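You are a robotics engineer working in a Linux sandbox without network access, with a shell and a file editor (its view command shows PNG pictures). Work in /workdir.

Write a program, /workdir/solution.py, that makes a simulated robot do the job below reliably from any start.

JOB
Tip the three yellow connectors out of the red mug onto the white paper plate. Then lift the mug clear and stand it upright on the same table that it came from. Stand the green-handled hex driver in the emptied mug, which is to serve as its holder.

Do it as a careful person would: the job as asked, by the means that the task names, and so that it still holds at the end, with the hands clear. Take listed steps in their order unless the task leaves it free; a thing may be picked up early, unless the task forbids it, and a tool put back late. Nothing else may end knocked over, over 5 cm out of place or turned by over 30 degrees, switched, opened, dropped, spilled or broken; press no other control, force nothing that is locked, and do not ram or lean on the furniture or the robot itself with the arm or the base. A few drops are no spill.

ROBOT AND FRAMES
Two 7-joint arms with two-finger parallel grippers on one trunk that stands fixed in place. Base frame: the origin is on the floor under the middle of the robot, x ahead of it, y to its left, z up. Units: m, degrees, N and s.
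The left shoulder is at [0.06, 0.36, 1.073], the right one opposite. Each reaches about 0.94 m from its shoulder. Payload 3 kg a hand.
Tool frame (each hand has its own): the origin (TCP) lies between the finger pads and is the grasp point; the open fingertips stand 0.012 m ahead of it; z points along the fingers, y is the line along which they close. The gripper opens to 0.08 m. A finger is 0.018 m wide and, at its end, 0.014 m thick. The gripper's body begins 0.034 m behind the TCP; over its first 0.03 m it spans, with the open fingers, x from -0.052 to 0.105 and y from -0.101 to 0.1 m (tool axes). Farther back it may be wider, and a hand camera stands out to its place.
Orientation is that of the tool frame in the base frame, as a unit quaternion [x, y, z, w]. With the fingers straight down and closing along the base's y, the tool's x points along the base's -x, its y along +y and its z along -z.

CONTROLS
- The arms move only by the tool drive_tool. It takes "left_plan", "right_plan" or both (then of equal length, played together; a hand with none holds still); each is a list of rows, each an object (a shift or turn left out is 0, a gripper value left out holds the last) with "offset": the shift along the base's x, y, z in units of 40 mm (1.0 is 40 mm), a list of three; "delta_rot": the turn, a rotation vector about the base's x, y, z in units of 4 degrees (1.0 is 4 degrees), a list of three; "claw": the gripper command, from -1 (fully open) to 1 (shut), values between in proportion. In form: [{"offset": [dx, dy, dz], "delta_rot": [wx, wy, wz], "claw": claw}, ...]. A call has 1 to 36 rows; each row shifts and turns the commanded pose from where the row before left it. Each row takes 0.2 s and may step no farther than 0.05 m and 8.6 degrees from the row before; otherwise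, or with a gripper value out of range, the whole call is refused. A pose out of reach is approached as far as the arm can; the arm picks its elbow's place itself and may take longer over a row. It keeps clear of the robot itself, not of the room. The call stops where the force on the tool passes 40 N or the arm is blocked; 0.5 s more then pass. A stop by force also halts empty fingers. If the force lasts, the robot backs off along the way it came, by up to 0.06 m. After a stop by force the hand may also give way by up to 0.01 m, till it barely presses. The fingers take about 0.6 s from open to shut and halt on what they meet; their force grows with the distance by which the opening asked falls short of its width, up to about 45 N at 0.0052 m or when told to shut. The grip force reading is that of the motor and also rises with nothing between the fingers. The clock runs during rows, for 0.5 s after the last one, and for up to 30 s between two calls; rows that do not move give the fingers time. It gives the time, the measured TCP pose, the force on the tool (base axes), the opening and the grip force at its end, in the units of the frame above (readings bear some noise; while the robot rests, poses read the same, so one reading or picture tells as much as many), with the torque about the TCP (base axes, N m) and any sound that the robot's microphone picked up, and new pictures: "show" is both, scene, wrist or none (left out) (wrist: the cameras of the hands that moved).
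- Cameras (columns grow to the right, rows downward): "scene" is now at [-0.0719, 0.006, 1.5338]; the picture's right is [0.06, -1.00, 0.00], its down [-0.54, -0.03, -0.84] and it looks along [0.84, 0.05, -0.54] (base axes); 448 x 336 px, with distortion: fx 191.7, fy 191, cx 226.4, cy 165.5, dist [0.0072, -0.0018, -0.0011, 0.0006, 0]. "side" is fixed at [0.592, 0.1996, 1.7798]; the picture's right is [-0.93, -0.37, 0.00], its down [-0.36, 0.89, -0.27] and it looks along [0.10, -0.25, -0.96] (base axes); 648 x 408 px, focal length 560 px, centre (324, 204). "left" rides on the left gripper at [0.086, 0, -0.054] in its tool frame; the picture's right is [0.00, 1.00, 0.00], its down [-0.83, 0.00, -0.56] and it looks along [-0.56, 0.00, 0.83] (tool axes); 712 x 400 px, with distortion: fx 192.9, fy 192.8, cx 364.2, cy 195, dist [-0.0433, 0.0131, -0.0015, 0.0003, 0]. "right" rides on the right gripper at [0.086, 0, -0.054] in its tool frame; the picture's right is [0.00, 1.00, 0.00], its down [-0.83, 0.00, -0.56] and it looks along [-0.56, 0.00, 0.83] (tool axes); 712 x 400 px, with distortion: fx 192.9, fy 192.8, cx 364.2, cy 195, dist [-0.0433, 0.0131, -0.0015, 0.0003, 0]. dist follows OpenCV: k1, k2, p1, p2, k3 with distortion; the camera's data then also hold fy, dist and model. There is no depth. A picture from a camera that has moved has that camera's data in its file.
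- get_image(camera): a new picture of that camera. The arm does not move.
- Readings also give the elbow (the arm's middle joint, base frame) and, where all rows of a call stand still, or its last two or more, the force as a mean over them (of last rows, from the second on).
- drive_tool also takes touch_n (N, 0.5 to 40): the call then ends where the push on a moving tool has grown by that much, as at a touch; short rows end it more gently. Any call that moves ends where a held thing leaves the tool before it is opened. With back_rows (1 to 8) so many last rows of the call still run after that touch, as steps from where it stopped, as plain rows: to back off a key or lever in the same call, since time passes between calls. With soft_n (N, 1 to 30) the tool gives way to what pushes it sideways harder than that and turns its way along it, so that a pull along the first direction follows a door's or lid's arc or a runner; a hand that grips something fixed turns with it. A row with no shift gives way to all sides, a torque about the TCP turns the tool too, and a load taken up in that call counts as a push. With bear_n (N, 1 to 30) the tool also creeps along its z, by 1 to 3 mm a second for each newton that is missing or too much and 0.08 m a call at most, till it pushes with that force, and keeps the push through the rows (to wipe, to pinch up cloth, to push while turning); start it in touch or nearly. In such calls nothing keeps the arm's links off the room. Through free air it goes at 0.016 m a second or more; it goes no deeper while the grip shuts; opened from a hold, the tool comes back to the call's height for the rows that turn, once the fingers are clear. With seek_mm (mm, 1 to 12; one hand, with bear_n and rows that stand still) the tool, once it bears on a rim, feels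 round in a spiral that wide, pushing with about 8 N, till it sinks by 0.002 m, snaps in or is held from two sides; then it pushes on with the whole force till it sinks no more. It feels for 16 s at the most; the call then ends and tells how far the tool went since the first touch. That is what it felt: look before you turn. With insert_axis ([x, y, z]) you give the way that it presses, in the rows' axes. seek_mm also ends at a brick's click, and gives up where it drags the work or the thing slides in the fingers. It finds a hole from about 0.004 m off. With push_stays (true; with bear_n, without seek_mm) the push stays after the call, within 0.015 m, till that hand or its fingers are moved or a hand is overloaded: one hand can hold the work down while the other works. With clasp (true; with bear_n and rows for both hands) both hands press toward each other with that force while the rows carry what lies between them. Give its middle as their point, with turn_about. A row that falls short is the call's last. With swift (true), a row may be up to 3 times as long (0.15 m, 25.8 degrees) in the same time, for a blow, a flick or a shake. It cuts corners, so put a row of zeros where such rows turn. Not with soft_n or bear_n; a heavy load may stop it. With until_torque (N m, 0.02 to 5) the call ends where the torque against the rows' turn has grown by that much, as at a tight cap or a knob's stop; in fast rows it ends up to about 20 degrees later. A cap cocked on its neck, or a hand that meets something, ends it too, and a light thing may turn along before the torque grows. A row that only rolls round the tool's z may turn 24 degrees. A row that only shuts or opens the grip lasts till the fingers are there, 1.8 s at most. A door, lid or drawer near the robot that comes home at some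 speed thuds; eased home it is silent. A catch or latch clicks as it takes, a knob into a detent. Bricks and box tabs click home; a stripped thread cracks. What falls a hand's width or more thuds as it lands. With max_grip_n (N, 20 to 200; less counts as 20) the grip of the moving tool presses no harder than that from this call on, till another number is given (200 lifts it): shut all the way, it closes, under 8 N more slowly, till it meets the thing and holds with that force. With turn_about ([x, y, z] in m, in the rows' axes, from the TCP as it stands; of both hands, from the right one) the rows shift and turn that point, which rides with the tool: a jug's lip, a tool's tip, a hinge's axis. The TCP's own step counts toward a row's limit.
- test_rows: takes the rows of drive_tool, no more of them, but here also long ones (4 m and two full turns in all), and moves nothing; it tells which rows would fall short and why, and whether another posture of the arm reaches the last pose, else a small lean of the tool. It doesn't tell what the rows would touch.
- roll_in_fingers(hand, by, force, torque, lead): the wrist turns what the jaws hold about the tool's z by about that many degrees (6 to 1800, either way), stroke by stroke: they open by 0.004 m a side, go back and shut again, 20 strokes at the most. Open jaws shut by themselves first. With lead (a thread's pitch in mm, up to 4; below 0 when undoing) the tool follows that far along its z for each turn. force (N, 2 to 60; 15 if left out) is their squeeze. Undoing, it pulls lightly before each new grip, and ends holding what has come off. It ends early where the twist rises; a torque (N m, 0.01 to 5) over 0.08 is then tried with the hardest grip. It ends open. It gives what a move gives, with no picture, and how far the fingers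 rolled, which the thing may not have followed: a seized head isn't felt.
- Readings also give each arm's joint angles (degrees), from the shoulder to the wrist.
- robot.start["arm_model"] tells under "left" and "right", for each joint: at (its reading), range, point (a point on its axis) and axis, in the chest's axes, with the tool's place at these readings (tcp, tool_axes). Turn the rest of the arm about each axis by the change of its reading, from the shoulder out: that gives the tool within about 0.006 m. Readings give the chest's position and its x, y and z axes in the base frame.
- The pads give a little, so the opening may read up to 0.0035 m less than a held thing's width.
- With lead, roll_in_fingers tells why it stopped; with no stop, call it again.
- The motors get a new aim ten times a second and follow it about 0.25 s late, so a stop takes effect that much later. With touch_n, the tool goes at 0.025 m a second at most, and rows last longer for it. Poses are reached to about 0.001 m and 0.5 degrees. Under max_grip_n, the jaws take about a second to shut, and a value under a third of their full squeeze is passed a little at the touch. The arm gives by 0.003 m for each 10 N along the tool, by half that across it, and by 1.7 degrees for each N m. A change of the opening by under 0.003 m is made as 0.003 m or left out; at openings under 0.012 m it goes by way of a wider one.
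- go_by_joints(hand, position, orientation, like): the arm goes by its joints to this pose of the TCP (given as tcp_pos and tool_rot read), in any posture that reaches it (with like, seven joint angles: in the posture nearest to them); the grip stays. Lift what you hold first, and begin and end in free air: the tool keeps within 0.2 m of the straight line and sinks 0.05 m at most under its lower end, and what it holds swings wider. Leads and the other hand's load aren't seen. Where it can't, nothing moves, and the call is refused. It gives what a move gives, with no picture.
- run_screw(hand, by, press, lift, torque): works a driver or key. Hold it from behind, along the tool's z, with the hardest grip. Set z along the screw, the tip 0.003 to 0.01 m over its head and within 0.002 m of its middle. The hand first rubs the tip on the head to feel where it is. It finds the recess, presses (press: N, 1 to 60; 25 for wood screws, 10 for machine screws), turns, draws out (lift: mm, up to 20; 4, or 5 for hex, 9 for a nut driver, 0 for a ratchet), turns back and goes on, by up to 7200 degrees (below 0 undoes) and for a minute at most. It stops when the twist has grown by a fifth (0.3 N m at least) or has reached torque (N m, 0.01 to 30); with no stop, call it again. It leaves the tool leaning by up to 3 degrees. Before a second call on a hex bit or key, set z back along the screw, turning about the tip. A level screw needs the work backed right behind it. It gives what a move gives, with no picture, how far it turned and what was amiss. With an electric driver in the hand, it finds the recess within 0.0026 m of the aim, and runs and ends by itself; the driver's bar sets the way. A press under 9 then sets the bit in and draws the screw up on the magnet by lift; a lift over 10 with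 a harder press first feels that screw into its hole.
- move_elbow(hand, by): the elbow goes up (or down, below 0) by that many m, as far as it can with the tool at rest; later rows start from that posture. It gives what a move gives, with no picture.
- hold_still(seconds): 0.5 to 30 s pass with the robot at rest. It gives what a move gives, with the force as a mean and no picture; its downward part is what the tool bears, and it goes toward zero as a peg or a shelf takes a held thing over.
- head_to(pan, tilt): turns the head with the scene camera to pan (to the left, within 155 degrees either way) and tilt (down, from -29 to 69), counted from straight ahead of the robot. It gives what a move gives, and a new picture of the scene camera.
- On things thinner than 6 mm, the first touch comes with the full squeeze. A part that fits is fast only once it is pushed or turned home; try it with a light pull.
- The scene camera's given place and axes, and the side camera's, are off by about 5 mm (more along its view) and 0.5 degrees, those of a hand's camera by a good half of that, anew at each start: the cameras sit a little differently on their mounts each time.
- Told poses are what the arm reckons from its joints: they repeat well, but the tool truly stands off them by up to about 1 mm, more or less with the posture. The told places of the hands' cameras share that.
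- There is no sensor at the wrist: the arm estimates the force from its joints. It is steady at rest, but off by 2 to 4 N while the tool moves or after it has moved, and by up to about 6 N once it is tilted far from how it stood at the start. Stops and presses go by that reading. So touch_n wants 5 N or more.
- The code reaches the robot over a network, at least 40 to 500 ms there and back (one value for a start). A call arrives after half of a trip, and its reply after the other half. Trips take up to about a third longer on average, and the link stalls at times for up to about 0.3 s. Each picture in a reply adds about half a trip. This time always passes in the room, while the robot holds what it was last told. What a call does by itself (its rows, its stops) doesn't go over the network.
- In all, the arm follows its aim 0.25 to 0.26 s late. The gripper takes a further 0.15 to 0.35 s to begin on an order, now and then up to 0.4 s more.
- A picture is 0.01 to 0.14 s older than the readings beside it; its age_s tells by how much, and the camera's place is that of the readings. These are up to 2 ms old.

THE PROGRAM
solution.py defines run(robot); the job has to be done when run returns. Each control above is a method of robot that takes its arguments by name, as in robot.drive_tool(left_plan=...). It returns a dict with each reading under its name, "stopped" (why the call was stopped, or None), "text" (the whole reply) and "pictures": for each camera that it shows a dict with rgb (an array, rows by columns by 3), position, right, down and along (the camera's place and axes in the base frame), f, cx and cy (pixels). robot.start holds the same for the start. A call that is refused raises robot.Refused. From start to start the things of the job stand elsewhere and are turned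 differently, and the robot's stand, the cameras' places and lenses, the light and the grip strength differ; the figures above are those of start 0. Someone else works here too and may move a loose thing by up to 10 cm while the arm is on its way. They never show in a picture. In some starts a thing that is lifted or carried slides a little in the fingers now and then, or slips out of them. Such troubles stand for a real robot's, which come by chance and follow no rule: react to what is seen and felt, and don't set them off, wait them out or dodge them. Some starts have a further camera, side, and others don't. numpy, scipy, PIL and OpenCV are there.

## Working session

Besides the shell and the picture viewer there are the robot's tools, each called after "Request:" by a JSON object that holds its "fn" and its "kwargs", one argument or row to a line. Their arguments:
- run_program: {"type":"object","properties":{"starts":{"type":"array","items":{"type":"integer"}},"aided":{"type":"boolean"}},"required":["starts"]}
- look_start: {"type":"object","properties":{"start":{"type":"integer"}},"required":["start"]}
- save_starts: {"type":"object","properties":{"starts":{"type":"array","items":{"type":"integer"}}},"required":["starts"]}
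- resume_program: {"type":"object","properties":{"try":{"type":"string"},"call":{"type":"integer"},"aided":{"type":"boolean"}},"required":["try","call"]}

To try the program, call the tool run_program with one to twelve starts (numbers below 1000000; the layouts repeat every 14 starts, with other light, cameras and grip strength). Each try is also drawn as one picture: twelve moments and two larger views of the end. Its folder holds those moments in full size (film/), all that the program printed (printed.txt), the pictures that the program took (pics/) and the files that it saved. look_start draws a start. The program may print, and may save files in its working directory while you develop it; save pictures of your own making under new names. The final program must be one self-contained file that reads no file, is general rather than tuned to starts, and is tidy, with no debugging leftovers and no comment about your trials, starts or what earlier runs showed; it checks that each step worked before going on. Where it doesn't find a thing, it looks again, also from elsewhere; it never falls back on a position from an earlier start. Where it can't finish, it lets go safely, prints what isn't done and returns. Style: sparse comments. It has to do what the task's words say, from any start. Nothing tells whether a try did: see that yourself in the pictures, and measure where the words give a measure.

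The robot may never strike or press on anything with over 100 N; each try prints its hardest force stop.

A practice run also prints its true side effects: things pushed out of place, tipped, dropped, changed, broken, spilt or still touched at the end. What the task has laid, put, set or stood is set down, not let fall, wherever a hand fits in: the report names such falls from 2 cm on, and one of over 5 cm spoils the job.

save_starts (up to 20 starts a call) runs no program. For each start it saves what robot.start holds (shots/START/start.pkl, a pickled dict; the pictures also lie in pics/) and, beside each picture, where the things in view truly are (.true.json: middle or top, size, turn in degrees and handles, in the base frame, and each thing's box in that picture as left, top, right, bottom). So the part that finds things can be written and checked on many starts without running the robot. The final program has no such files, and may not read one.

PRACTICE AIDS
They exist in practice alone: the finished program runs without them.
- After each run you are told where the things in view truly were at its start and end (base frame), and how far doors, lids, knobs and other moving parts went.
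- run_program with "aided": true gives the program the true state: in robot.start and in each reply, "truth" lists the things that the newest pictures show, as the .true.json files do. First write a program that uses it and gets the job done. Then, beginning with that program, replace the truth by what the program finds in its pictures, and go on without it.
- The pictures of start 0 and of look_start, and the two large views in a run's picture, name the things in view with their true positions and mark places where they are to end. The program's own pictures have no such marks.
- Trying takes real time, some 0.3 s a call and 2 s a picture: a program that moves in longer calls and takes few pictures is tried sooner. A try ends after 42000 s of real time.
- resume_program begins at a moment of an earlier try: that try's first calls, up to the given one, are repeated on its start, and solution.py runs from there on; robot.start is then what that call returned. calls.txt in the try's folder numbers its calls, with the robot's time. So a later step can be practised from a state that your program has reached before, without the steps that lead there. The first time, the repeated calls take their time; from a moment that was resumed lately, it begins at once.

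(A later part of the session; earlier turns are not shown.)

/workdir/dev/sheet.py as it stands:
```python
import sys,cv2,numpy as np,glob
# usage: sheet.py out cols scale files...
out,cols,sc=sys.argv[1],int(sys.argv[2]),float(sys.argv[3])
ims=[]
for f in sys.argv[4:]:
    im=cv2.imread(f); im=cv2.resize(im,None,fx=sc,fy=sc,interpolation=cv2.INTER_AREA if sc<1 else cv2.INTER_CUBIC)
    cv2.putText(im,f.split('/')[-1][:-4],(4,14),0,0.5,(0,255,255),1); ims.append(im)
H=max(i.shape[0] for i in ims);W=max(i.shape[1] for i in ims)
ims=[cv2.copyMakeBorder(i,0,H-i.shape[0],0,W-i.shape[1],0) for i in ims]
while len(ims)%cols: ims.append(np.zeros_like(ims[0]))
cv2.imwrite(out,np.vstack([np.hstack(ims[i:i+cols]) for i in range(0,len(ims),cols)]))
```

```bash
cd /workdir; cat src/a_geometry.py src/b_view.py
```

```text
"""Tip the connectors from the mug onto the plate, stand the mug down, stand the hex driver in it."""
import itertools

import cv2
import numpy as np
from scipy.optimize import least_squares, minimize
from scipy.spatial import cKDTree
from scipy.spatial.transform import Rotation

X, Y, Z = np.eye(3)
DOWN = np.diag([-1.0, 1.0, -1.0])

# Mug frame: origin under the middle of its foot, z toward the mouth, handle toward -x.
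MUG_R, MUG_H, MUG_FLOOR, MOUTH_R = 0.039, 0.095, 0.007, 0.0365
HANDLE = np.array([(-0.040, 0.072), (-0.046, 0.077), (-0.054, 0.079), (-0.065, 0.075), (-0.0715, 0.065),
                   (-0.073, 0.055), (-0.070, 0.042), (-0.061, 0.026), (-0.051, 0.019), (-0.039, 0.015)])
HANDLE_TOP, HANDLE_LOOP = (-0.058, 0, 0.071), (-0.054, 0, 0.06)
PLATE_R, PLATE_H, WELL_R = 0.11, 0.018, 0.065
CONNECTORS, CONNECTOR_AREA = 3, 270  # mm^2 from above
TALLEST, CARRY_HEIGHT, STANDOFF, HOVER, BRINK = 0.15, 0.03, 0.075, 0.11, 94

# Driver frame: origin in the middle of its green grip, x toward the tip.
GRIP_R, GRIP_LENGTH, BUTT, TIP = 0.0085, 0.085, -0.0525, 0.1195

# Tool frame.
CAMERA = np.array([0.086, 0.0, -0.054])
OPEN, AJAR, SHUT, FINGERTIP = 0.08, 0.04, 0.001, 0.0125
STRAIGHT_ELBOW = 30.0
BODY = [((-0.027, 0.027), (-0.105, 0.105), (-0.11, -0.034)),
        ((0.075, 0.115), (-0.02, 0.02), (-0.08, -0.045)),
        ((-0.05, 0.05), (-0.05, 0.05), (-0.25, -0.11))]


def turn(axis, degrees):
    return Rotation.from_rotvec(np.radians(degrees) * np.asarray(axis, float)).as_matrix()


def unit(vector):
    return vector / np.linalg.norm(vector)


def heading(degrees):
    return turn(Z, degrees)[:, 0]


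def azimuth(vector):
    return np.degrees(np.arctan2(vector[1], vector[0]))


def wrap(degrees, middle=0.0):
    return (degrees - middle + 180) % 360 - 180 + middle


def turn_between(first, second):
    return Rotation.from_matrix(second.R @ first.R.T).as_rotvec(degrees=True)


def flat_distance(a, b):
    return np.linalg.norm((np.asarray(a) - b)[..., :2], axis=-1)


def circle(radius, height=0.0, count=48):
    angles = np.linspace(0, 2 * np.pi, count, endpoint=False)
    return np.stack([radius * np.cos(angles), radius * np.sin(angles), np.full(count, height)], 1)


def box(spans, spacing=1.0):
    ticks = [np.linspace(low, high, int(abs(high - low) / spacing) + 2) for low, high in spans]
    return np.array(list(itertools.product(*ticks)))


class Pose:
    def __init__(self, position, rotation=np.eye(3)):
        self.p, self.R = np.array(position, float), rotation

    def __matmul__(self, other):
        return Pose(self.place(other.p), self.R @ other.R)

    def __add__(self, shift):
        return Pose(self.p + shift, self.R)

    def place(self, points):
        return np.asarray(points) @ self.R.T + self.p

    def inverse(self):
        return Pose(-self.R.T @ self.p, self.R.T)

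    def backed(self, distance):
        return self + -distance * self.R[:, 2]

    def tilt(self):
        return np.degrees(np.arccos(np.clip(self.R[2, 2], -1, 1)))

    def lowest(self, points):
        return self.place(points)[:, 2].min()


FINGERS = box([(-0.009, 0.009), (-AJAR / 2 - 0.014, AJAR / 2 + 0.014), (-0.03, FINGERTIP)], 0.02)
HOUSING = np.vstack([box(spans, 0.025) for spans in BODY])
HAND = np.vstack([FINGERS, HOUSING])
MUG_MIDDLE = Pose(MUG_H / 2 * Z)
CONNECTOR_POINTS = box([(-0.008, 0.008), (-0.008, 0.008), (0, 0.008)])
DRIVER_POINTS = np.linspace(BUTT, TIP, 18)[:, None] * X


class View:
    """A white-balanced picture (white is 1) with its camera, and the hand that carries it, if any."""

    def __init__(self, picture, tool=None, opening=0.08, mount_error=np.zeros(3)):
        rgb = cv2.GaussianBlur(picture["rgb"].astype(np.float32), (0, 0), 0.6)
        pale = rgb[(np.ptp(rgb, axis=2) < 0.3 * rgb.max(2)) & (rgb.max(2) < 250)]
        level = pale.mean(1)
        self.rgb = rgb / np.median(pale[level > 0.6 * np.percentile(level, 97)], axis=0)
        self.grey = self.rgb.mean(2)
        self.axes = np.array([picture["right"], picture["down"], picture["along"]], float)
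        self.focal = np.array([picture["f"], picture.get("fy", picture["f"])])
        self.centre = np.array([picture["cx"], picture["cy"]])
        self.lens = np.array(picture.get("dist", np.zeros(5)), float)
        self.eye = np.array(picture["position"], float)
        self.tool = tool
        self.open = np.ones(self.grey.shape, np.float32)
        if tool is not None:
            self.eye += tool.R @ mount_error
            self.hide_hand(opening)

    def hide_hand(self, opening):
        parts = [box(BODY[0], 0.02) * [0.8, 1, 1]]
        for side in (-1, 1):
            inner = side * opening / 2
            parts.append(box([(-0.01, 0.01), (inner, inner + side * 0.015), (-0.007, 0.013)]))
            parts.append(box([(-0.011, 0.011), (inner + side * 0.008, inner + side * 0.026), (-0.036, -0.005)]))
        for part in parts:
            self.open[self.outline(self.tool.place(part))] = 0

    def outline(self, points):
        pixels = self.project(points)
        pixels = pixels[np.abs(pixels).max(1) < 2000].round().astype(np.int32)
        mask = np.zeros(self.grey.shape, np.uint8)
        if len(pixels):
            cv2.fillConvexPoly(mask, cv2.convexHull(pixels), 1)
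        return mask > 0

    def project(self, points):
        local = (np.asarray(points) - self.eye) @ self.axes.T
        depth = np.maximum(local[..., 2], 1e-4)
        x, y = local[..., 0] / depth, local[..., 1] / depth
        k1, k2, p1, p2, k3 = self.lens
        r2 = np.minimum(x * x + y * y, 5.0)
        gain = 1 + r2 * (k1 + r2 * (k2 + r2 * k3))
        xy = np.clip(x * y, -2.5, 2.5)
        bent = np.stack([x * gain + 2 * p1 * xy + p2 * (r2 + 2 * np.minimum(x * x, 5.0)),
                         y * gain + 2 * p2 * xy + p1 * (r2 + 2 * np.minimum(y * y, 5.0))], -1)
        return np.clip(bent * self.focal + self.centre, -3000, 3000)

    def ray(self, pixel):
        raw = ((np.asarray(pixel, float) - self.centre) / self.focal).reshape(1, 1, 2)
        return unit(np.append(cv2.undistortPoints(raw, np.eye(3), self.lens), 1) @ self.axes)

    def on_level(self, pixel, height):
        ray = self.ray(pixel)
        return self.eye + ray * (height - self.eye[2]) / min(ray[2], -1e-3)

    def sample(self, image, points):
        pixels = self.project(points).astype(np.float32)
        rows = pixels.reshape(-1, pixels.shape[-2], 2)
        values = cv2.remap(image.astype(np.float32), rows, None, cv2.INTER_LINEAR)
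        return values.reshape(pixels.shape[:-1] + image.shape[2:])

    def red(self):
        r, g, b = np.moveaxis(self.rgb, 2, 0)
        return (r > 1.7 * np.maximum(g, b)) & (r - np.maximum(g, b) > 0.12)

    def redness(self):
        """Share of each pixel that is red, scaled by the strongest red near it."""
        r, g, b = np.moveaxis(self.rgb, 2, 0)
        chroma = np.maximum(r - g - np.abs(g - b) - 0.02, 0)
        strongest = np.maximum(cv2.dilate(chroma, np.ones((5, 5))), 0.12)
        return np.clip(2.2 * chroma / strongest - 0.55, 0, 1)

    def green(self):
        r, g, b = np.moveaxis(self.rgb, 2, 0)
        return (g - np.maximum(r, b) > 0.025 + 0.13 * g) & (self.open > 0)

    def yellow(self, purity=0.38):
        r, g, b = np.moveaxis(self.rgb, 2, 0)
        return (g - b > 0.02 + purity * g) & (g > 0.58 * r) & (g < 1.02 * r) & (self.open > 0)

    def bare(self):
        """Where the picture shows a pale, even surface, as the table's is."""
        smooth = cv2.GaussianBlur(self.grey, (0, 0), 0.8)
        slope = np.hypot(cv2.Sobel(smooth, -1, 1, 0), cv2.Sobel(smooth, -1, 0, 1)) / 8
        busy = (slope > 0.04 * smooth) | (smooth < 0.35) | (np.ptp(self.rgb, axis=2) > 0.3 * smooth)
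        busy = cv2.morphologyEx(busy.astype(np.uint8), cv2.MORPH_CLOSE, np.ones((13, 13)))
        return (busy == 0) & (self.open > 0)


def blobs(mask, least):
    """Area and middle pixel of each patch of a mask, the largest first."""
    _, _, stats, middles = cv2.connectedComponentsWithStats(mask.astype(np.uint8))
    found = [(area, middle) for area, middle in zip(stats[1:, 4], middles[1:]) if area >= least]
    return sorted(found, key=lambda blob: -blob[0])
```

```bash
cd /workdir; cat src/c_find.py; cat dev/hook.py dev/grips2.py
```

```text
def mount_error(view):
    """How far a hand's camera sits off its told place, from the outline of the open finger pads."""
    outline = np.array([(0.0106, 0.0479, 0.0086), (0.0106, 0.04, 0.0086), (-0.0078, 0.04, 0.0086),
                        (-0.0078, 0.04, -0.005), (-0.0078, 0.0479, -0.005), (0.0106, 0.0479, -0.005)])
    pads = np.array([outline, outline * [1, -1, 1]])

    def cost(millimetres, gap):
        corners = view.project(view.tool.place(pads - millimetres / 1000))
        edges = np.roll(corners, -1, 1) - corners
        out = edges[..., ::-1] * [1, -1] / np.linalg.norm(edges, axis=2, keepdims=True)
        out *= np.sign(((corners - corners.mean(1, keepdims=True)) * out).sum(2, keepdims=True))
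        points = corners[:, :, None] + np.linspace(0.15, 0.85, 8)[:, None] * edges[:, :, None]
        outer, inner = (cv2.remap(view.grey, (points + step * out[:, :, None]).reshape(12, 8, 2).astype(np.float32),
                                  None, cv2.INTER_LINEAR) for step in (gap, -gap))
        return -((outer - inner) / (outer + inner + 0.1)).mean(1) @ np.tile([1, 0.3, 0.3, 1, 1, 1], 2)

    rough = min(box([(-8, 8)] * 3, 2.1), key=lambda shift: cost(shift, 2.5))
    fit = minimize(cost, rough, args=(1.5,), method="Nelder-Mead",
                   options={"initial_simplex": rough + np.eye(4, 3), "xatol": 0.05, "fatol": 1e-3})
    return fit.x / 1000 if fit.fun < -1.5 else np.zeros(3)


def handle_rings():
    along = np.gradient(HANDLE, axis=0)
    across = along[:, ::-1] * [1, -1] / np.linalg.norm(along, axis=1, keepdims=True)
    section = circle(1, count=10)
    flat = HANDLE[:, None] + 0.0042 * section[None, :, :1] * across[:, None]
    return np.stack([flat[..., 0], np.tile(0.0072 * section[:, 1], (len(HANDLE), 1)), flat[..., 1]], -1)


MUG_BODY = np.vstack([circle(MUG_R - 0.006), circle(MUG_R - 0.001, 0.006), circle(MUG_R, MUG_H)])
MUG_HANDLE = handle_rings()
MUG_POINTS = np.vstack([MUG_BODY, MUG_HANDLE.reshape(-1, 3)])


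def draw_mug(view, mug, corner, shape):
    """The red parts of a mug at this pose, as they would show in a window of the picture."""
    canvas = np.zeros((shape[0] * 3, shape[1] * 3), np.uint8)

    def pixels(points):
        return ((view.project(mug.place(points)) - corner + 0.5) * 3 - 0.5).round().astype(np.int32)

    rings = pixels(MUG_HANDLE)
    for part in [pixels(MUG_BODY)] + [np.vstack(pair) for pair in zip(rings, rings[1:])]:
        cv2.fillConvexPoly(canvas, cv2.convexHull(part), 255)
    eye = mug.inverse().place(view.eye) - MUG_H * Z
    if eye[2] > 0:
        red_rim = min(MUG_R - MOUTH_R, 0.0005 + 2.3 * np.linalg.norm(eye) / view.focal[0])
        cv2.fillConvexPoly(canvas, cv2.convexHull(pixels(circle(MUG_R - red_rim, MUG_H))), 0)
    return cv2.resize(canvas, shape[::-1], interpolation=cv2.INTER_AREA).astype(np.float32) / 255


def fit_mug(views, pose_of, count, stiffness=0.0):
    """Fit pose_of(count numbers, in mm or degrees) to the red in the views; also gives the overlap, 0 to 1."""
    windows = []
    for view in views:
        pixels = view.project(pose_of(np.zeros(count)).place(MUG_POINTS))
        low = np.maximum(pixels.min(0) - 25, 0).astype(int)
        high = np.minimum(pixels.max(0) + 25, view.grey.shape[::-1]).astype(int)
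        if (high - low).min() > 30:
            crop = np.s_[low[1]:high[1], low[0]:high[0]]
            windows.append((view, low, view.redness()[crop] * view.open[crop], view.open[crop]))
    numbers = np.zeros(count)
    if not windows:
        return pose_of(numbers), 0.0

    def pairs(values):
        return [(draw_mug(view, pose_of(values), low, red.shape) * free, red) for view, low, red, free in windows]

    def misfit(values, blur):
        parts = [cv2.GaussianBlur(drawn - red, (0, 0), blur)[::2, ::2].ravel() for drawn, red in pairs(values)]
        return np.concatenate(parts + [stiffness * values])

    for blur in (5.0, 2.5, 1.2):
        def slopes(values, blur):
            return np.stack([misfit(values + step, blur) - misfit(values - step, blur)
                             for step in 0.5 * np.eye(count)], 1)

        numbers = least_squares(misfit, numbers, slopes, args=(blur,), x_scale=5.0, ftol=2e-3, max_nfev=10).x
    both = pairs(numbers)
    union = sum(np.maximum(*pair).sum() for pair in both)
    return pose_of(numbers), sum(np.minimum(*pair).sum() for pair in both) / max(union, 1)


def fit_standing_mug(views, guess, free_height=False):
    def pose_of(v):
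        return Pose(guess.p + np.array([v[0], v[1], v[3] if free_height else 0]) / 1000, turn(Z, 1.5 * v[2]) @ guess.R)

    return fit_mug(views, pose_of, 4 if free_height else 3)


def fit_fallen_mug(views, guess):
    def pose_of(v):
        middle = (guess @ MUG_MIDDLE).p + np.array([v[0], v[1], 0]) / 1000
        return Pose(middle, turn(Z, 1.5 * v[2]) @ guess.R @ turn(Z, 1.5 * v[3])) @ MUG_MIDDLE.inverse()

    return fit_mug(views, pose_of, 4)


def refit_mug(views, mug, free_height=False):
    return fit_fallen_mug(views, mug) if mug.tilt() > 1 else fit_standing_mug(views, mug, free_height)


def swung_poses(view, guess):
    """Where to seek a held mug: as it was, swung toward the camera till its rim lies on red, or sagging."""
    yield guess
    gaps = cv2.distanceTransform((view.redness() < 0.5).astype(np.uint8), cv2.DIST_L2, 3)
    swung = [Pose(np.zeros(3), turn(Y, swing)) @ guess for swing in range(0, 70, 3)]
    shifts = box([(-0.015, 0.015), (-0.004, 0.004), (-0.015, 0.015)], 0.0041)
    rims = np.array([pose.place(circle(MUG_R, MUG_H, 24)) + shifts[:, None] for pose in swung])
    scores = view.sample(np.exp(-gaps / 6), view.tool.place(rims)).mean(2)
    swing, shift = np.unravel_index(scores.argmax(), scores.shape)
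    yield swung[swing] + shifts[shift]
    for swing in (-20, -40, 20, -60):
        yield Pose(np.zeros(3), turn(Y, swing)) @ guess


def fit_held_mug(view, guess):
    """A mug between the pads shifts and turns mainly in their plane."""
    def pose_of(v):
        slide = Pose(np.array([v[0], 0.3 * v[1], v[2]]) / 1000,
                     Rotation.from_rotvec([0.3 * v[3], v[4], 0.3 * v[5]], degrees=True).as_matrix())
        return view.tool @ slide @ seed

    fits = []
    for seed in swung_poses(view, guess):
        fits.append(fit_mug([view], pose_of, 6, stiffness=0.05))
        if fits[-1][1] > 0.65:
            break
    mug, overlap = max(fits, key=lambda fit: fit[1])
    return view.tool.inverse() @ mug, overlap


def locate_red(views):
    """The place where the lines of sight to mug-sized red patches meet."""
    sights = [(view, view.ray(pixel), area) for view in views for area, pixel in blobs(view.red(), 25)[:3]]
    best, most = None, 0.0
    for (a, ray_a, _), (b, ray_b, _) in itertools.combinations(sights, 2):
        if a is b or abs(ray_a @ ray_b) > 0.98:
            continue
        reach = np.linalg.lstsq(np.stack([ray_a, -ray_b], 1), b.eye - a.eye, rcond=None)[0]
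        point = (a.eye + reach[0] * ray_a + b.eye + reach[1] * ray_b) / 2
        areas = [area * ((point - view.eye) @ view.axes[2] / view.focal[0]) ** 2 for view, ray, area in sights
                 if np.linalg.norm(np.cross(point - view.eye, ray)) < 0.025]
        if reach.min() > 0.1 and len(areas) > 1 and sum(np.minimum(areas, 0.005)) > max(most, 0.002):
            best, most = point, sum(np.minimum(areas, 0.005))
    return best


def search_mug(views, foot, free_height=False):
    """Fit a standing mug near foot with its handle tried all round."""
    mug, _ = max((fit_standing_mug(views, Pose(foot, turn(Z, yaw)), free_height) for yaw in range(0, 360, 60)),
                 key=lambda fit: fit[1])
    return fit_standing_mug(views, mug, free_height)


def search_fallen_mug(views, foot):
    """Fit a mug that lies on its side near foot, whichever way."""
    guesses = [Pose(foot + MUG_R * Z, turn(Z, yaw) @ turn(Y, 90) @ turn(Z, roll)) @ MUG_MIDDLE.inverse()
               for yaw in range(0, 360, 45) for roll in (-110, 110)]
    mug, _ = max((fit_fallen_mug(views, guess) for guess in guesses), key=lambda fit: fit[1])
    return fit_fallen_mug(views, mug)


def level_grid(middle, half, step):
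    ticks = np.arange(-half, half + step / 2, step)
    return middle + ticks[None, :, None] * X + ticks[:, None, None] * Y


def find_plate(views, table, near, within):
    """The middle of the plate, from its round rim and well, and how clearly they show (0 to 1)."""
    step, total, seen = 0.002, 0.0, 0.0
    for radius, height, weight in ((PLATE_R, PLATE_H, 1.0), (0.077, 0.013, 0.4), (WELL_R, 0.004, 0.4)):
        grid = level_grid(np.append(near[:2], table + height), within + PLATE_R + 0.01, step)
        spokes = level_grid(np.zeros(3), radius + 3 * step - radius % step, step)
        ring = np.exp(-((np.linalg.norm(spokes, axis=2) - radius) / 0.002) ** 2)
        ring *= weight / ring.sum()
        twice = 2 * np.arctan2(spokes[..., 1], spokes[..., 0])
        for view in views:
            grey = cv2.GaussianBlur(view.sample(view.grey, grid), (0, 0), 0.8)
            usable = cv2.erode((view.sample(view.open, grid) > 0.99).astype(np.float32), np.ones((5, 5)))
            gx, gy = cv2.Sobel(grey, -1, 1, 0) / 8, cv2.Sobel(grey, -1, 0, 1) / 8
            scale = usable / (gx * gx + gy * gy + 0.012 ** 2)
            total = total + cv2.filter2D((gx * gx - gy * gy) * scale, -1, ring * np.cos(twice))
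            total = total + cv2.filter2D(2 * gx * gy * scale, -1, ring * np.sin(twice))
            seen = seen + cv2.filter2D(usable, -1, ring)
    score = total / np.maximum(seen, 0.8 * len(views) ** 0.7) * (flat_distance(grid, near) <= within)
    best = np.unravel_index(score.argmax(), score.shape)
    return np.append(grid[best][:2], table), score[best]


def green_bar(view, plane, half):
    """The driver's grip in the xy plane of a pose: its two ends, its width and how much of it shows green."""
    step = 0.001
    grid = level_grid(np.zeros(3), half, step)
    green = (view.sample(view.green(), plane.place(grid)) > 0.5).astype(np.uint8)
    count, labels = cv2.connectedComponents(cv2.dilate(green, np.ones((29, 29))))
    if count < 2:
        return None
    points = grid[(labels == np.bincount(labels[green > 0]).argmax()) & (green > 0)]
    if len(points) < 250:
        return None
    middle, size, angle = cv2.minAreaRect((points[:, :2] * 1000).astype(np.float32))
    along = plane.R @ heading(angle if size[0] > size[1] else angle + 90)
    middle = plane.place(np.append(middle, 0) / 1000)
    sight = view.eye - middle
    overhang = GRIP_R * (sight @ along) / abs(sight @ plane.R[:, 2])
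    return middle + 0.6 * overhang * along, along, max(size) / 1000 - abs(overhang), min(size) / 1000


def find_driver(view, table):
    """The lying driver's pose: origin in the middle of its green grip, x toward its tip."""
    for _, pixel in blobs(view.green(), 12)[:4]:
        bar = green_bar(view, Pose(view.on_level(pixel, table + GRIP_R)), 0.11)
        if bar is None:
            continue
        middle, along, length, width = bar
        if abs(length - GRIP_LENGTH) > 0.018 or width > 0.045:
            continue
        ends = [Pose(middle, turn(Z, azimuth(way))) for way in (along, -along)]
        return max(ends, key=lambda driver: tip_evidence(view, driver))
    return None


def tip_evidence(view, driver):
    """Grows where a dark cap lies behind the grip and a thin brass shaft ahead of it."""
    half = GRIP_LENGTH / 2
    cap = view.sample(view.grey, driver.place(box([(-half - 0.009, -half - 0.004), (-0.004, 0.004), (0, 0.002)], 0.002)))
    lanes = np.arange(-0.012, 0.0121, 0.001)[:, None, None] * Y + np.linspace(half + 0.015, half + 0.07, 20)[:, None] * X
    colours = view.sample(view.rgb, driver.place(lanes))
    brass = (colours[..., 0] - colours[..., 2]).mean(1)
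    return 4 * (brass[7:-7].max() - np.median(brass)) - np.median(cap)


def driver_lies_at(view, driver):
    spine = driver.place(box([(-0.035, 0.035), (-0.008, 0.008), (0, 0)], 0.002))
    shown = view.sample(view.open, spine) > 0.99
    return view.sample(view.green(), spine)[shown].sum() >= 0.25 * shown.sum()


def measure_held_driver(view, tool, guess):
    """The driver's pose in the tool frame, as another camera sees it in the plane of the pads."""
    plane = tool @ Pose(guess.p, turn(X, 90))
    bar = green_bar(view, plane, 0.08)
    if bar is None or abs(bar[2] - GRIP_LENGTH) > 0.014 or bar[3] > 0.032:
        return None
    along = tool.R.T @ bar[1]
    along *= np.sign(along @ guess.R[:, 0])
    return pinched(Pose(tool.inverse().place(bar[0]), np.stack([along, guess.R[:, 1], guess.R[:, 2]], 1)))


def pinched(driver):
    """A driver's pose in the tool frame once the shut pads have drawn it into their plane."""
    along, across = unit(driver.R[:, 0] * [1, 0, 1]), Y * np.sign(driver.R[1, 1])
    return Pose(driver.p * [1, 0, 1], np.stack([along, across, np.cross(along, across)], 1))


def driver_stands_in(views, mug):
    """Whether all views show green at one place well above the mug's mouth."""
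    space = np.vstack([level_grid(mug.p + (MUG_H + height) * Z, 0.08, 0.002) for height in (0.025, 0.032, 0.039)])
    return np.all([view.sample(view.green(), space) > 0.5 for view in views], axis=0).sum() > 20


def yellow_in_mug(view, mug):
    """In the shade of the mug, yellow shows as a dull brown."""
    mouth = view.outline(mug.place(circle(MOUTH_R - 0.003, MUG_H)))
    return bool(blobs(view.yellow(purity=0.16) & mouth, 0.004 * mouth.sum() + 4))


def find_connectors(view, plate):
    """The places of the yellow patches on and round the plate, and how many connectors each is worth."""
    grid = level_grid(plate + 0.01 * Z, 0.24, 0.001)
    patches = (view.sample(view.yellow(), grid) > 0.5).astype(np.uint8)
    patches = cv2.morphologyEx(patches, cv2.MORPH_CLOSE, np.ones((3, 3)))
    patches = cv2.morphologyEx(patches, cv2.MORPH_OPEN, np.ones((5, 5)))
    return [(grid[round(row), round(column)], max(round(area / CONNECTOR_AREA), 1))
            for area, (column, row) in blobs(patches, 0.25 * CONNECTOR_AREA) if area < 5 * CONNECTOR_AREA]


class Clutter:
    """What may stand on the table round a thing: all that the views do not show in front of bare table."""

    def __init__(self, views, table, thing, known=np.zeros((0, 3))):
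        grid = level_grid(np.append(thing.mean(0)[:2], table), 0.32, 0.008)
        masks = [np.dstack([view.bare(), view.open]) for view in views]

        def clear(height):
            votes, voters = np.sum([view.sample(mask, grid + height * Z) > 0.5 for view, mask in zip(views, masks)],
                                   axis=0).transpose(2, 0, 1)
            return 3 * votes > voters

        bare = clear(0.0) | (cKDTree(np.vstack([thing, known])[:, :2]).query(grid[..., :2])[0] < 0.035)
        wide = cv2.morphologyEx(clear(0.0).astype(np.uint8), cv2.MORPH_OPEN, np.ones((5, 5)))
        wide[len(wide) // 2, len(wide) // 2] = 1
        top = cv2.fillConvexPoly(np.zeros_like(wide), cv2.convexHull(cv2.findNonZero(wide)), 1)
        top[[0, -1]] = 0
        self.beyond = cKDTree(grid[top == 0][:, :2])
        self.covered = cKDTree(np.vstack([grid[~bare | (top == 0)], known])[:, :2])
        standing = cv2.morphologyEx((~bare).astype(np.uint8) & top, cv2.MORPH_OPEN, np.ones((3, 3))) > 0
        points = [known]
        for height in np.arange(0.008, TALLEST, 0.008):
            standing &= ~clear(height)
            if height > 0.03:
                points.append(grid[standing] + height * Z)
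        self.things = cKDTree(np.vstack(points))

    def room(self, points):
        return self.things.query(points, distance_upper_bound=0.06)[0].min(initial=0.06)

    def inside(self, point):
        return self.beyond.query(point[:2])[0]

    def margin(self, points):
        """How much bare table there is round these points, seen from above."""
        return self.covered.query(np.reshape(points, (-1, 3))[:, :2])[0].min()

# dev: shut the fingers in the loop on the first grip, carry on to a tilt, then report a slip
_tm, _pour, _state = Job.take_mug, Job.pour, {'n': 0}
def _take(s, arm, grip, views):
    _state['n'] += 1
    if _state['n'] > 1: return _tm(s, arm, grip, views)
    _state['stop'] = STOPS[int(s.robot.start['left_tcp_pos'][0] * 1e4) % len(STOPS)]
    low = Pose((-0.055, 0, 0.063), grip.R)
    try: _tm(s, arm, low, views)
    except Setback as e:
        LOG('HOOK', e, arm.opening, 'stop at', _state['stop'])
        if _state['stop'] is None: raise
        arm.hold(MUG_POINTS, arm.pose.inverse() @ s.mug)
        way = carrying(s.mug, s.plate, -90, 0.5)
        s.way_back = way[4:][::-1]
        arm.carry(([p + 0.015 * Z for p in way] + [pouring(s.plate, -90, 112) + 0.01 * Z])[:_state['stop']], step=0.01, swing=3)
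        arm.load = arm.held = None
        raise Setback('emulated hook')
STOPS = [None, 1, 4, 7, 9, 10]
Job.take_mug = _take
Job.check_connectors = Job.stand_driver = lambda s: None
_smd = Job.set_mug_down
def _down(s, arm):
    _smd(s, arm); arm.look()
Job.set_mug_down = _down
_att = Job.attempt
Job.attempt = lambda s, step, tries, remedy=None: _att(s, step, min(tries, 2), remedy)

def run(robot):
    _note(robot.start); robot = _Proxy(robot)
    job = Job(robot)
    for h in ('left', 'right'): robot.drive_tool(**{h + '_plan': [{'claw': -1}]}, max_grip_n=20)
    rec = []
    _c = Job.check_hold
    def check(s, arm):
        r = _c(s, arm); t = arm.held.inverse().p
        rec.append(f"{turn_between(ref[0], arm.held)[1]:.0f}" + ('' if r else '!')); rec2.append(_mm(t)[::2]); return r
    Job.check_hold = check
    ref, rec2 = [None], []
    k = int(robot.start['left_tcp_pos'][0] * 1e4) % len(CANDS)
    for x, z in CANDS[k:] + CANDS[:k]:
        globals()['HANDLE_TOP'] = (x, 0, z); rec.clear(); rec2.clear()
        def cycle():
            views = job.survey()
            plan = job.mug.tilt() < 1 and job.plan_pour()
            if not plan: return
            arm, grip, aim, yaw, upright = plan
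            ref[0] = grip.inverse()
            job.take_mug(arm, grip, views)
            w = arm.opening
            job.pour(arm, aim, yaw, upright)
            arm.carry([pouring(job.plate + aim, yaw, 128)], step=0.005, swing=0.9); job.check_hold(arm)
            LOG(f"GRIP {x} {z} force {_S[arm.hand]} w {w} swings {' '.join(rec)} tcp {rec2[0]} {rec2[2]} {rec2[-1]}")
            job.put_mug(arm); job.clear_hands()
        if not job.attempt(cycle, 1, job.recover):
            LOG(f"GRIP {x} {z} failed swings {' '.join(rec)} tcp {rec2}")
            job.survey()
            if job.mug.tilt() > 1: return
CANDS = [(-0.061, 0.074), (-0.063, 0.075), (-0.061, 0.076), (-0.0625, 0.0765), (-0.0595, 0.075), (-0.062, 0.074)]
```

```bash
cd /workdir; cat dev/probe.py; ls runs | tail -30
```

```text
# ---- dev probe ----
import time as _time, traceback as _tb
_run, _T, _S = run, {}, {'t': 0, 'n': 0}
_log = open('log.txt', 'w')
def LOG(*a):
    print(f"{_S['t']:.0f}s c{_S['n']}", *a, file=_log, flush=True)
def _mm(v): return np.round(np.asarray(v) * 1000).astype(int).tolist()
class _Proxy:
    def __init__(s, r): s.__dict__['r'] = r
    def __getattr__(s, n):
        f = getattr(s.r, n)
        if n in ('start', 'Refused'): return f
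        def g(**k):
            o = f(**k); _S['n'] += 1; _note(o)
            if o.get('stopped'): LOG('  STOP', o['stopped'][:100])
            if o.get('sound'): LOG('  SOUND', o['sound'])
            if n == 'test_rows' and 'would fall short' in o['text']: LOG('  test_rows', o['text'][:200].replace('\n', ' '))
            return o
        return g
def _note(o):
    _S['t'] = o.get('time', _S['t'])
    for h in ('left', 'right'): _S[h] = o.get(h + '_grip_force', _S.get(h))
    for t in o.get('truth') or []: _T[t['name']] = t
    if o.get('truth'): _T['conn'] = [t['centre'] for t in o['truth'] if t['name'] == 'power connector']
def _vs(kind, P):
    if P is None: return 'None'
    if kind == 'plate':
        return f"{_mm(P)}" + (f" err {_mm((P - _T['paper plate']['centre'])[:2])}" if 'paper plate' in _T else '')
    name, c = ('mug', [-0.019, 0, 0.0475]) if kind == 'mug' else ('hex driver', [0.0335, 0, 0])
    tilt = P.tilt() if kind == 'mug' else np.degrees(np.arcsin(-P.R[2, 0]))
    s = f"{_mm(P.p)} yaw {azimuth(P.R[:, 0]):.0f} tilt {tilt:.0f}"
    if name in _T: s += f" | err {_mm(P.place(c) - _T[name]['centre'])} true yaw {_T[name]['yaw']} tilt {_T[name]['tilt']}"
    return s
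def _hook(owner, name, say):
    f = getattr(owner, name) if owner else globals()[name]
    def g(*a, **k):
        t0 = _time.process_time()
        try: r = f(*a, **k)
        except Setback as e:
            LOG(name, 'SETBACK', e); raise
        LOG(name, say(a, r), f'({_time.process_time() - t0:.1f})' if _time.process_time() - t0 > 1 else ''); return r
    if owner: setattr(owner, name, g)
    else: globals()[name] = g
def _grip(g): return f"p {_mm(g.p)} z {np.round(g.R[:, 2], 2)} x {np.round(g.R[:, 0], 2)}"
_hook(Job, 'spot_mug', lambda a, r: _vs('mug', r))
_hook(None, 'find_plate', lambda a, r: _vs('plate', r[0]) + f' score {r[1]:.2f}')
_hook(Job, 'spot_driver', lambda a, r: _vs('driver', r))
_hook(None, 'fit_held_mug', lambda a, r: f"ov {r[1]:.2f} tcp in mug {_mm(r[0].inverse().p)} " + _vs('mug', a[0].tool @ r[0]))
_hook(None, 'measure_held_driver', lambda a, r: 'None' if r is None else f"tip in tool {_mm(r.place(TIP * X))} " + _vs('driver', a[1] @ r))
_hook(None, 'yellow_in_mug', lambda a, r: r)
_hook(None, 'driver_stands_in', lambda a, r: r)
_hook(None, 'driver_lies_at', lambda a, r: r)
_hook(None, 'find_connectors', lambda a, r: f"{[(_mm((p - a[1])[:2]), n) for p, n in r]} true {[_mm((c - a[1])) for c in _T.get('conn', [])]}")
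_hook(Job, 'plan_pour', lambda a, r: r and (r[0].hand, _grip(r[1]), r[2:]))
_hook(Job, 'plan_driver', lambda a, r: f"{_grip(r[0])} yaw {r[1]} room {a[0].clutter.room((a[0].driver @ r[0]).place(HAND)):.3f} spare {a[1].chain.solve(a[0].driver @ r[0])[1]:.0f}")
_hook(Job, 'off_the_edge', lambda a, r: _mm(r))
for _n in ('refit_mug', 'search_mug', 'search_fallen_mug'): _hook(None, _n, lambda a, r: f'ov {r[1]:.2f} ' + _vs('mug', r[0]))
_hook(Job, 'plan_move', lambda a, r: (r[0].hand, _grip(r[1]), azimuth(r[2][-1].R[:, 0])))
_hook(Job, 'take_connector', lambda a, r: a[1].opening)
_hook(Job, 'free_spot', lambda a, r: _mm(r - a[0].home))
_hook(Job, 'take_mug', lambda a, r: f"table {a[0].table:.4f} w {a[1].opening} force {_S.get(a[1].hand)}")
_hook(Job, 'take_driver', lambda a, r: f"w {a[1].opening} " + _vs('driver', a[1].pose @ a[1].held))
_hook(Job, 'let_go', lambda a, r: f"z {a[1].pose.backed(-0.075).p[2]:.4f} " + str([(n, _T[n]['centre'], _T[n]['tilt']) for n in ('mug', 'hex driver') if n in _T]))
for _n in ('empty_mug', 'pour', 'put_mug', 'check_connectors', 'lay_driver', 'insert_driver', 'stand_driver', 'clear_hands', 'lower_loads', 'check_hook', 'set_mug_down'): _hook(Job, _n, lambda a, r: 'done')
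_ci = Clutter.__init__
def _cinit(s, views, table, thing, *k):
    _ci(s, views, table, thing, *k); c = thing.mean(0)
    def ij(P): return np.clip(np.round((P[:, :2] - c[:2]) / 0.008 + 40).astype(int), 0, 80)
    H = np.zeros((81, 81)); k = ij(s.covered.data); H[80 - k[:, 0], 80 - k[:, 1]] = 0.025
    k = ij(s.things.data); np.maximum.at(H, (80 - k[:, 0], 80 - k[:, 1]), s.things.data[:, 2] - table)
    im = cv2.applyColorMap((np.clip(H / 0.15, 0, 1) * 255).astype(np.uint8), cv2.COLORMAP_JET); k = ij(thing); im[80 - k[:, 0], 80 - k[:, 1]] = 255
    k = ij(s.beyond.data); im[80 - k[:, 0], 80 - k[:, 1]] = 60
    cv2.imwrite(f"clutter{_S['n']:03d}.png", cv2.resize(im, (400, 400), interpolation=0))
Clutter.__init__ = _cinit
def run(robot):
    _note(robot.start)
    try: _run(_Proxy(robot))
    except Exception: LOG(_tb.format_exc()); raise
    LOG('END')
025_start152
025_start153
025_start154
025_start155
026_start152
027_start152
028_start152
029_start152
030_start146
030_start147
030_start149
030_start153
030_start155
031_start137
031_start146
031_start147
031_start149
031_start151
031_start155
032_start0
032_start1
032_start2
032_start29
032_start5
032_start9
033_start0
033_start1
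033_start2
033_start29
033_start9
```

```bash
cd /workdir; for s in 9 2 1 0; do echo "== $s"; cut -c1-200 runs/033_start$s/log.txt | sed -n '8,60p' | grep -v find_plate | grep -v spot_ | head -34; done
```

```text
== 9
16s c12 refit_mug ov 0.85 [658, 71, 740] yaw 0 tilt 0 
18s c14 refit_mug ov 0.80 [659, 71, 739] yaw 0 tilt 0 
19s c16 refit_mug ov 0.80 [659, 71, 739] yaw 0 tilt 0 
21s c17 take_mug SETBACK the fingers missed the mug
21s c17 HOOK the fingers missed the mug 0.0 stop at 1
22s c18 empty_mug SETBACK emulated hook
22s c19 fit_held_mug ov 0.88 tcp in mug [-57, 1, 62] [598, 72, 763] yaw 0 tilt 47 
22s c19 check_hook done 
24s c21 fit_held_mug ov 0.81 tcp in mug [-63, 0, 67] [595, 72, 770] yaw 0 tilt 49 
27s c23 fit_held_mug ov 0.98 tcp in mug [-56, 0, 61] [620, -3, 808] yaw -41 tilt 64 
27s c23 free_spot [0, 0, -1] 
30s c25 fit_held_mug ov 0.95 tcp in mug [-55, -1, 59] [675, 70, 813] yaw 2 tilt 64 
37s c27   STOP stopped in row 28 (right hand): the force on the tool changed by as much as was asked; the commanded
38s c28   STOP stopped in row 4 (right hand): the force on the tool changed by as much as was asked; the commanded 
42s c30 let_go z 0.8314 [] 
42s c30 set_mug_down done 
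42s c31 put_mug done 
50s c33 clear_hands done (1.2)
50s c35 refit_mug ov 0.00 [660, 70, 739] yaw 10 tilt 0 
54s c39 refit_mug ov 0.00 [666, 66, 739] yaw -7 tilt 0 
57s c43 refit_mug ov 0.00 [655, 69, 739] yaw -7 tilt 0 
62s c47 refit_mug ov 0.00 [665, 78, 739] yaw 11 tilt 0 
68s c51 refit_mug ov 0.00 [685, 62, 739] yaw 5 tilt 0 
73s c55 refit_mug ov 0.00 [656, 70, 739] yaw -0 tilt 0 
73s c55 empty_mug SETBACK the mug is not to be seen
79s c57 clear_hands done 
79s c57 END
== 2
17s c12 refit_mug ov 0.83 [660, 19, 740] yaw 0 tilt 0 
20s c14 refit_mug ov 0.80 [659, 19, 741] yaw 0 tilt 0 
21s c16 refit_mug ov 0.79 [660, 19, 741] yaw 0 tilt 0 
23s c17 take_mug SETBACK the fingers missed the mug
23s c17 HOOK the fingers missed the mug 0.0 stop at 10
37s c19 empty_mug SETBACK emulated hook
37s c20 fit_held_mug ov 0.74 tcp in mug [-56, -1, 48] [674, -131, 820] yaw -84 tilt 84 
37s c20 check_hook done (1.0)
39s c22 fit_held_mug ov 0.76 tcp in mug [-55, 1, 49] [673, -131, 834] yaw -76 tilt 83 
43s c24 fit_held_mug ov 0.73 tcp in mug [-56, 0, 56] [645, -46, 814] yaw -77 tilt 73 (1.9)
49s c26 fit_held_mug ov 0.93 tcp in mug [-59, -1, 46] [620, -20, 768] yaw -51 tilt 62 
49s c26 free_spot [0, 0, 1] 
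53s c28 fit_held_mug ov 0.94 tcp in mug [-55, -4, 59] [609, 22, 790] yaw 6 tilt 66 
62s c30   STOP stopped in row 30 (right hand): the force on the tool changed by as much as was asked; the commanded
64s c31   STOP stopped in row 4 (right hand): the force on the tool changed by as much as was asked; the commanded 
68s c33 let_go z 0.8270 [] 
68s c33 set_mug_down done 
68s c34 put_mug done (3.5)
76s c36 clear_hands done (4.5)
76s c38 refit_mug ov 0.00 [669, 22, 741] yaw -3 tilt 0 
76s c38 search_mug ov 0.06 [694, -323, 741] yaw -97 tilt 0 
76s c38 search_fallen_mug ov 0.33 [780, -328, 780] yaw -157 tilt 90 (2.7)
83s c42 refit_mug ov 0.00 [656, 17, 741] yaw 0 tilt 0 
83s c42 search_mug ov 0.00 [320, -425, 741] yaw -19 tilt 0 
83s c42 search_fallen_mug ov 0.00 [244, -499, 780] yaw -88 tilt 90 (1.1)
89s c46 refit_mug ov 0.00 [663, 10, 741] yaw -38 tilt 0 
89s c46 search_mug ov 0.00 [300, -496, 741] yaw 27 tilt 0 
89s c46 search_fallen_mug ov 0.00 [250, -459, 780] yaw 95 tilt 90 (1.2)
96s c50 refit_mug ov 0.00 [661, 20, 741] yaw 6 tilt 0 
102s c54 refit_mug ov 0.00 [662, 15, 741] yaw 6 tilt 0 
102s c54 search_mug ov 0.33 [355, -458, 741] yaw -179 tilt 0 
102s c54 search_fallen_mug ov 0.00 [253, -421, 780] yaw -150 tilt 90 (1.2)
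109s c58 refit_mug ov 0.00 [656, 17, 741] yaw 0 tilt 0 
109s c58 empty_mug SETBACK the mug is not to be seen
== 1
16s c12 refit_mug ov 0.84 [660, -31, 741] yaw 0 tilt 0 
18s c14 refit_mug ov 0.80 [660, -31, 740] yaw 0 tilt 0 
20s c16 refit_mug ov 0.80 [660, -31, 741] yaw 0 tilt 0 
21s c17 take_mug SETBACK the fingers missed the mug
21s c17 HOOK the fingers missed the mug 0.0 stop at 7
30s c19 empty_mug SETBACK emulated hook
30s c20 fit_held_mug ov 0.92 tcp in mug [-62, 0, 56] [700, -197, 821] yaw -64 tilt 77 
30s c20 check_hook done 
31s c22 fit_held_mug ov 0.91 tcp in mug [-62, -1, 58] [700, -196, 835] yaw -68 tilt 78 
35s c24 fit_held_mug ov 0.94 tcp in mug [-56, 0, 60] [643, -127, 775] yaw -48 tilt 62 
35s c24 free_spot [0, 0, 0] 
38s c26 fit_held_mug ov 0.96 tcp in mug [-56, 1, 60] [673, -31, 812] yaw -2 tilt 63 
46s c28   STOP stopped in row 31 (right hand): the force on the tool changed by as much as was asked; the commanded
47s c29   STOP stopped in row 3 (right hand): the force on the tool changed by as much as was asked; the commanded 
51s c31 let_go z 0.8256 [] 
51s c31 set_mug_down done 
51s c32 put_mug done 
58s c34 clear_hands done (1.2)
58s c36 refit_mug ov 0.86 [631, -30, 741] yaw -8 tilt 0 
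58s c37 plan_pour ('right', 'p [-58, 0, 71] z [ 0.84  0.   -0.54] x [0.54 0.   0.84]', (array([0., 0., 0.]), -90, 0.5)) 
66s c40 refit_mug ov 0.84 [634, -30, 737] yaw -7 tilt 0 
68s c43 refit_mug ov 0.81 [634, -30, 737] yaw -7 tilt 0 
70s c45 refit_mug ov 0.84 [633, -29, 741] yaw -7 tilt 0 
72s c47 refit_mug ov 0.81 [633, -29, 741] yaw -7 tilt 0 
73s c49 refit_mug ov 0.81 [633, -29, 741] yaw -7 tilt 0 
76s c52 fit_held_mug ov 0.79 tcp in mug [-59, -2, 74] [636, -33, 770] yaw -9 tilt 3 
76s c52 take_mug table 0.7406 w 0.0138 force 44.0 (1.3)
78s c54 fit_held_mug ov 0.79 tcp in mug [-59, -2, 74] [682, -145, 771] yaw -37 tilt 0 
82s c56 fit_held_mug ov 0.78 tcp in mug [-60, 0, 74] [720, -230, 795] yaw -68 tilt 47 
86s c58 fit_held_mug ov 0.79 tcp in mug [-59, -1, 73] [738, -231, 817] yaw 94 tilt 95 
88s c60 fit_held_mug ov 0.74 tcp in mug [-59, -3, 73] [733, -237, 828] yaw 99 tilt 102 
91s c62 fit_held_mug ov 0.74 tcp in mug [-59, -2, 73] [737, -246, 842] yaw 88 tilt 111 
94s c64 fit_held_mug ov 0.75 tcp in mug [-60, -1, 73] [737, -259, 852] yaw 89 tilt 119 
94s c64 yellow_in_mug False 
== 0
17s c12 refit_mug ov 0.85 [708, 69, 740] yaw 0 tilt 0 
19s c14 refit_mug ov 0.79 [708, 69, 740] yaw 0 tilt 0 
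21s c16 refit_mug ov 0.80 [708, 69, 740] yaw 0 tilt 0 
22s c17 take_mug SETBACK the fingers missed the mug
22s c17 HOOK the fingers missed the mug 0.0 stop at 4
26s c18 empty_mug SETBACK emulated hook
26s c19 fit_held_mug ov 0.85 tcp in mug [-51, -10, 64] [653, 47, 766] yaw -39 tilt 46 
26s c19 check_hook done 
28s c21 fit_held_mug ov 0.91 tcp in mug [-57, -14, 65] [643, 50, 777] yaw -48 tilt 56 
32s c23 fit_held_mug ov 0.90 tcp in mug [-47, 4, 65] [637, 14, 830] yaw -83 tilt 79 
32s c23 free_spot [0, 0, 0] 
34s c25 fit_held_mug ov 0.97 tcp in mug [-57, 23, 56] [752, 71, 803] yaw -27 tilt 72 
42s c26 set_mug_down SETBACK the right hand would meet the table
42s c26 put_mug SETBACK the right hand would meet the table
42s c26 clear_hands SETBACK the right hand would meet the table
42s c27 put_mug SETBACK the right arm fell short: 
42s c27 clear_hands SETBACK the right arm fell short: 
44s c28   STOP stopped in row 5 (right hand): the force on the tool changed by as much as was asked; the commanded 
49s c30 let_go z 0.8205 [] 
49s c30 lower_loads done 
56s c33 clear_hands SETBACK the right arm fell short: 
62s c36 clear_hands SETBACK the right arm fell short: 
62s c38 refit_mug ov 0.31 [696, 4, 740] yaw 33 tilt 0 
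62s c38 search_mug ov 0.26 [642, -2, 740] yaw 85 tilt 0 
62s c38 search_fallen_mug ov 0.54 [573, -16, 779] yaw 90 tilt 90 (2.0)
68s c40 empty_mug SETBACK the right arm fell short: 
71s c42 clear_hands SETBACK the right arm fell short: 
92s c46 clear_hands done 
92s c46 END
```

```bash
cd /workdir; cat runs/033_start9/calls.txt | cut -c1-260 | sed -n '18,50p'; cat dev/pic_at.py; ls runs/033_start9 runs/033_start9/film
```

```text
18 22.1 s drive_tool
19 22.2 s get_image
20 23.7 s drive_tool
21 23.8 s get_image
22 26.8 s drive_tool
23 26.9 s get_image
24 29.5 s drive_tool
25 29.6 s get_image
26 30.9 s drive_tool
27 37.2 s drive_tool
28 38.5 s drive_tool
29 39.9 s drive_tool
30 41.8 s drive_tool
31 41.9 s get_image
32 48.3 s drive_tool
33 49.5 s drive_tool
34 49.6 s get_image
35 49.7 s get_image
36 51.7 s drive_tool
37 53.5 s drive_tool
38 53.5 s get_image
39 53.7 s get_image
40 55.5 s drive_tool
41 57.2 s drive_tool
42 57.3 s get_image
43 57.5 s get_image
44 59.8 s drive_tool
45 62.0 s drive_tool
46 62.1 s get_image
47 62.2 s get_image
48 65.2 s drive_tool
49 67.8 s drive_tool
50 67.8 s get_image
import sys,glob,re
def pic(run,call,hand='right'):
    L=[l.split() for l in open(f'runs/{run}/calls.txt')]
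    n=sum(1 for l in L[:call] if l[-1]=='get_image')
    P=sorted(p for p in glob.glob(f'runs/{run}/pics/*.png') if not p.split('/')[-1].startswith('000'))
    return P[n-1]
if __name__=='__main__':
    print(' '.join(pic(a.split(':')[0],int(a.split(':')[1])) for a in sys.argv[1:]))
runs/033_start9:
calls.txt
clutter002.png
clutter007.png
film
film.png
log.txt
pics
printed.txt
solution.py

runs/033_start9/film:
00_0s.png
01_6s.png
02_12s.png
03_24s.png
04_30s.png
05_37s.png
06_48s.png
07_53s.png
08_60s.png
09_70s.png
10_76s.png
11_79s.png
```

```bash
cd /workdir; python3 dev/sheet.py view/h.png 2 1.0 runs/033_start9/film/04_30s.png runs/033_start9/film/05_37s.png $(python3 dev/pic_at.py 033_start9:25 033_start9:31)
```

```text
(no output)
```

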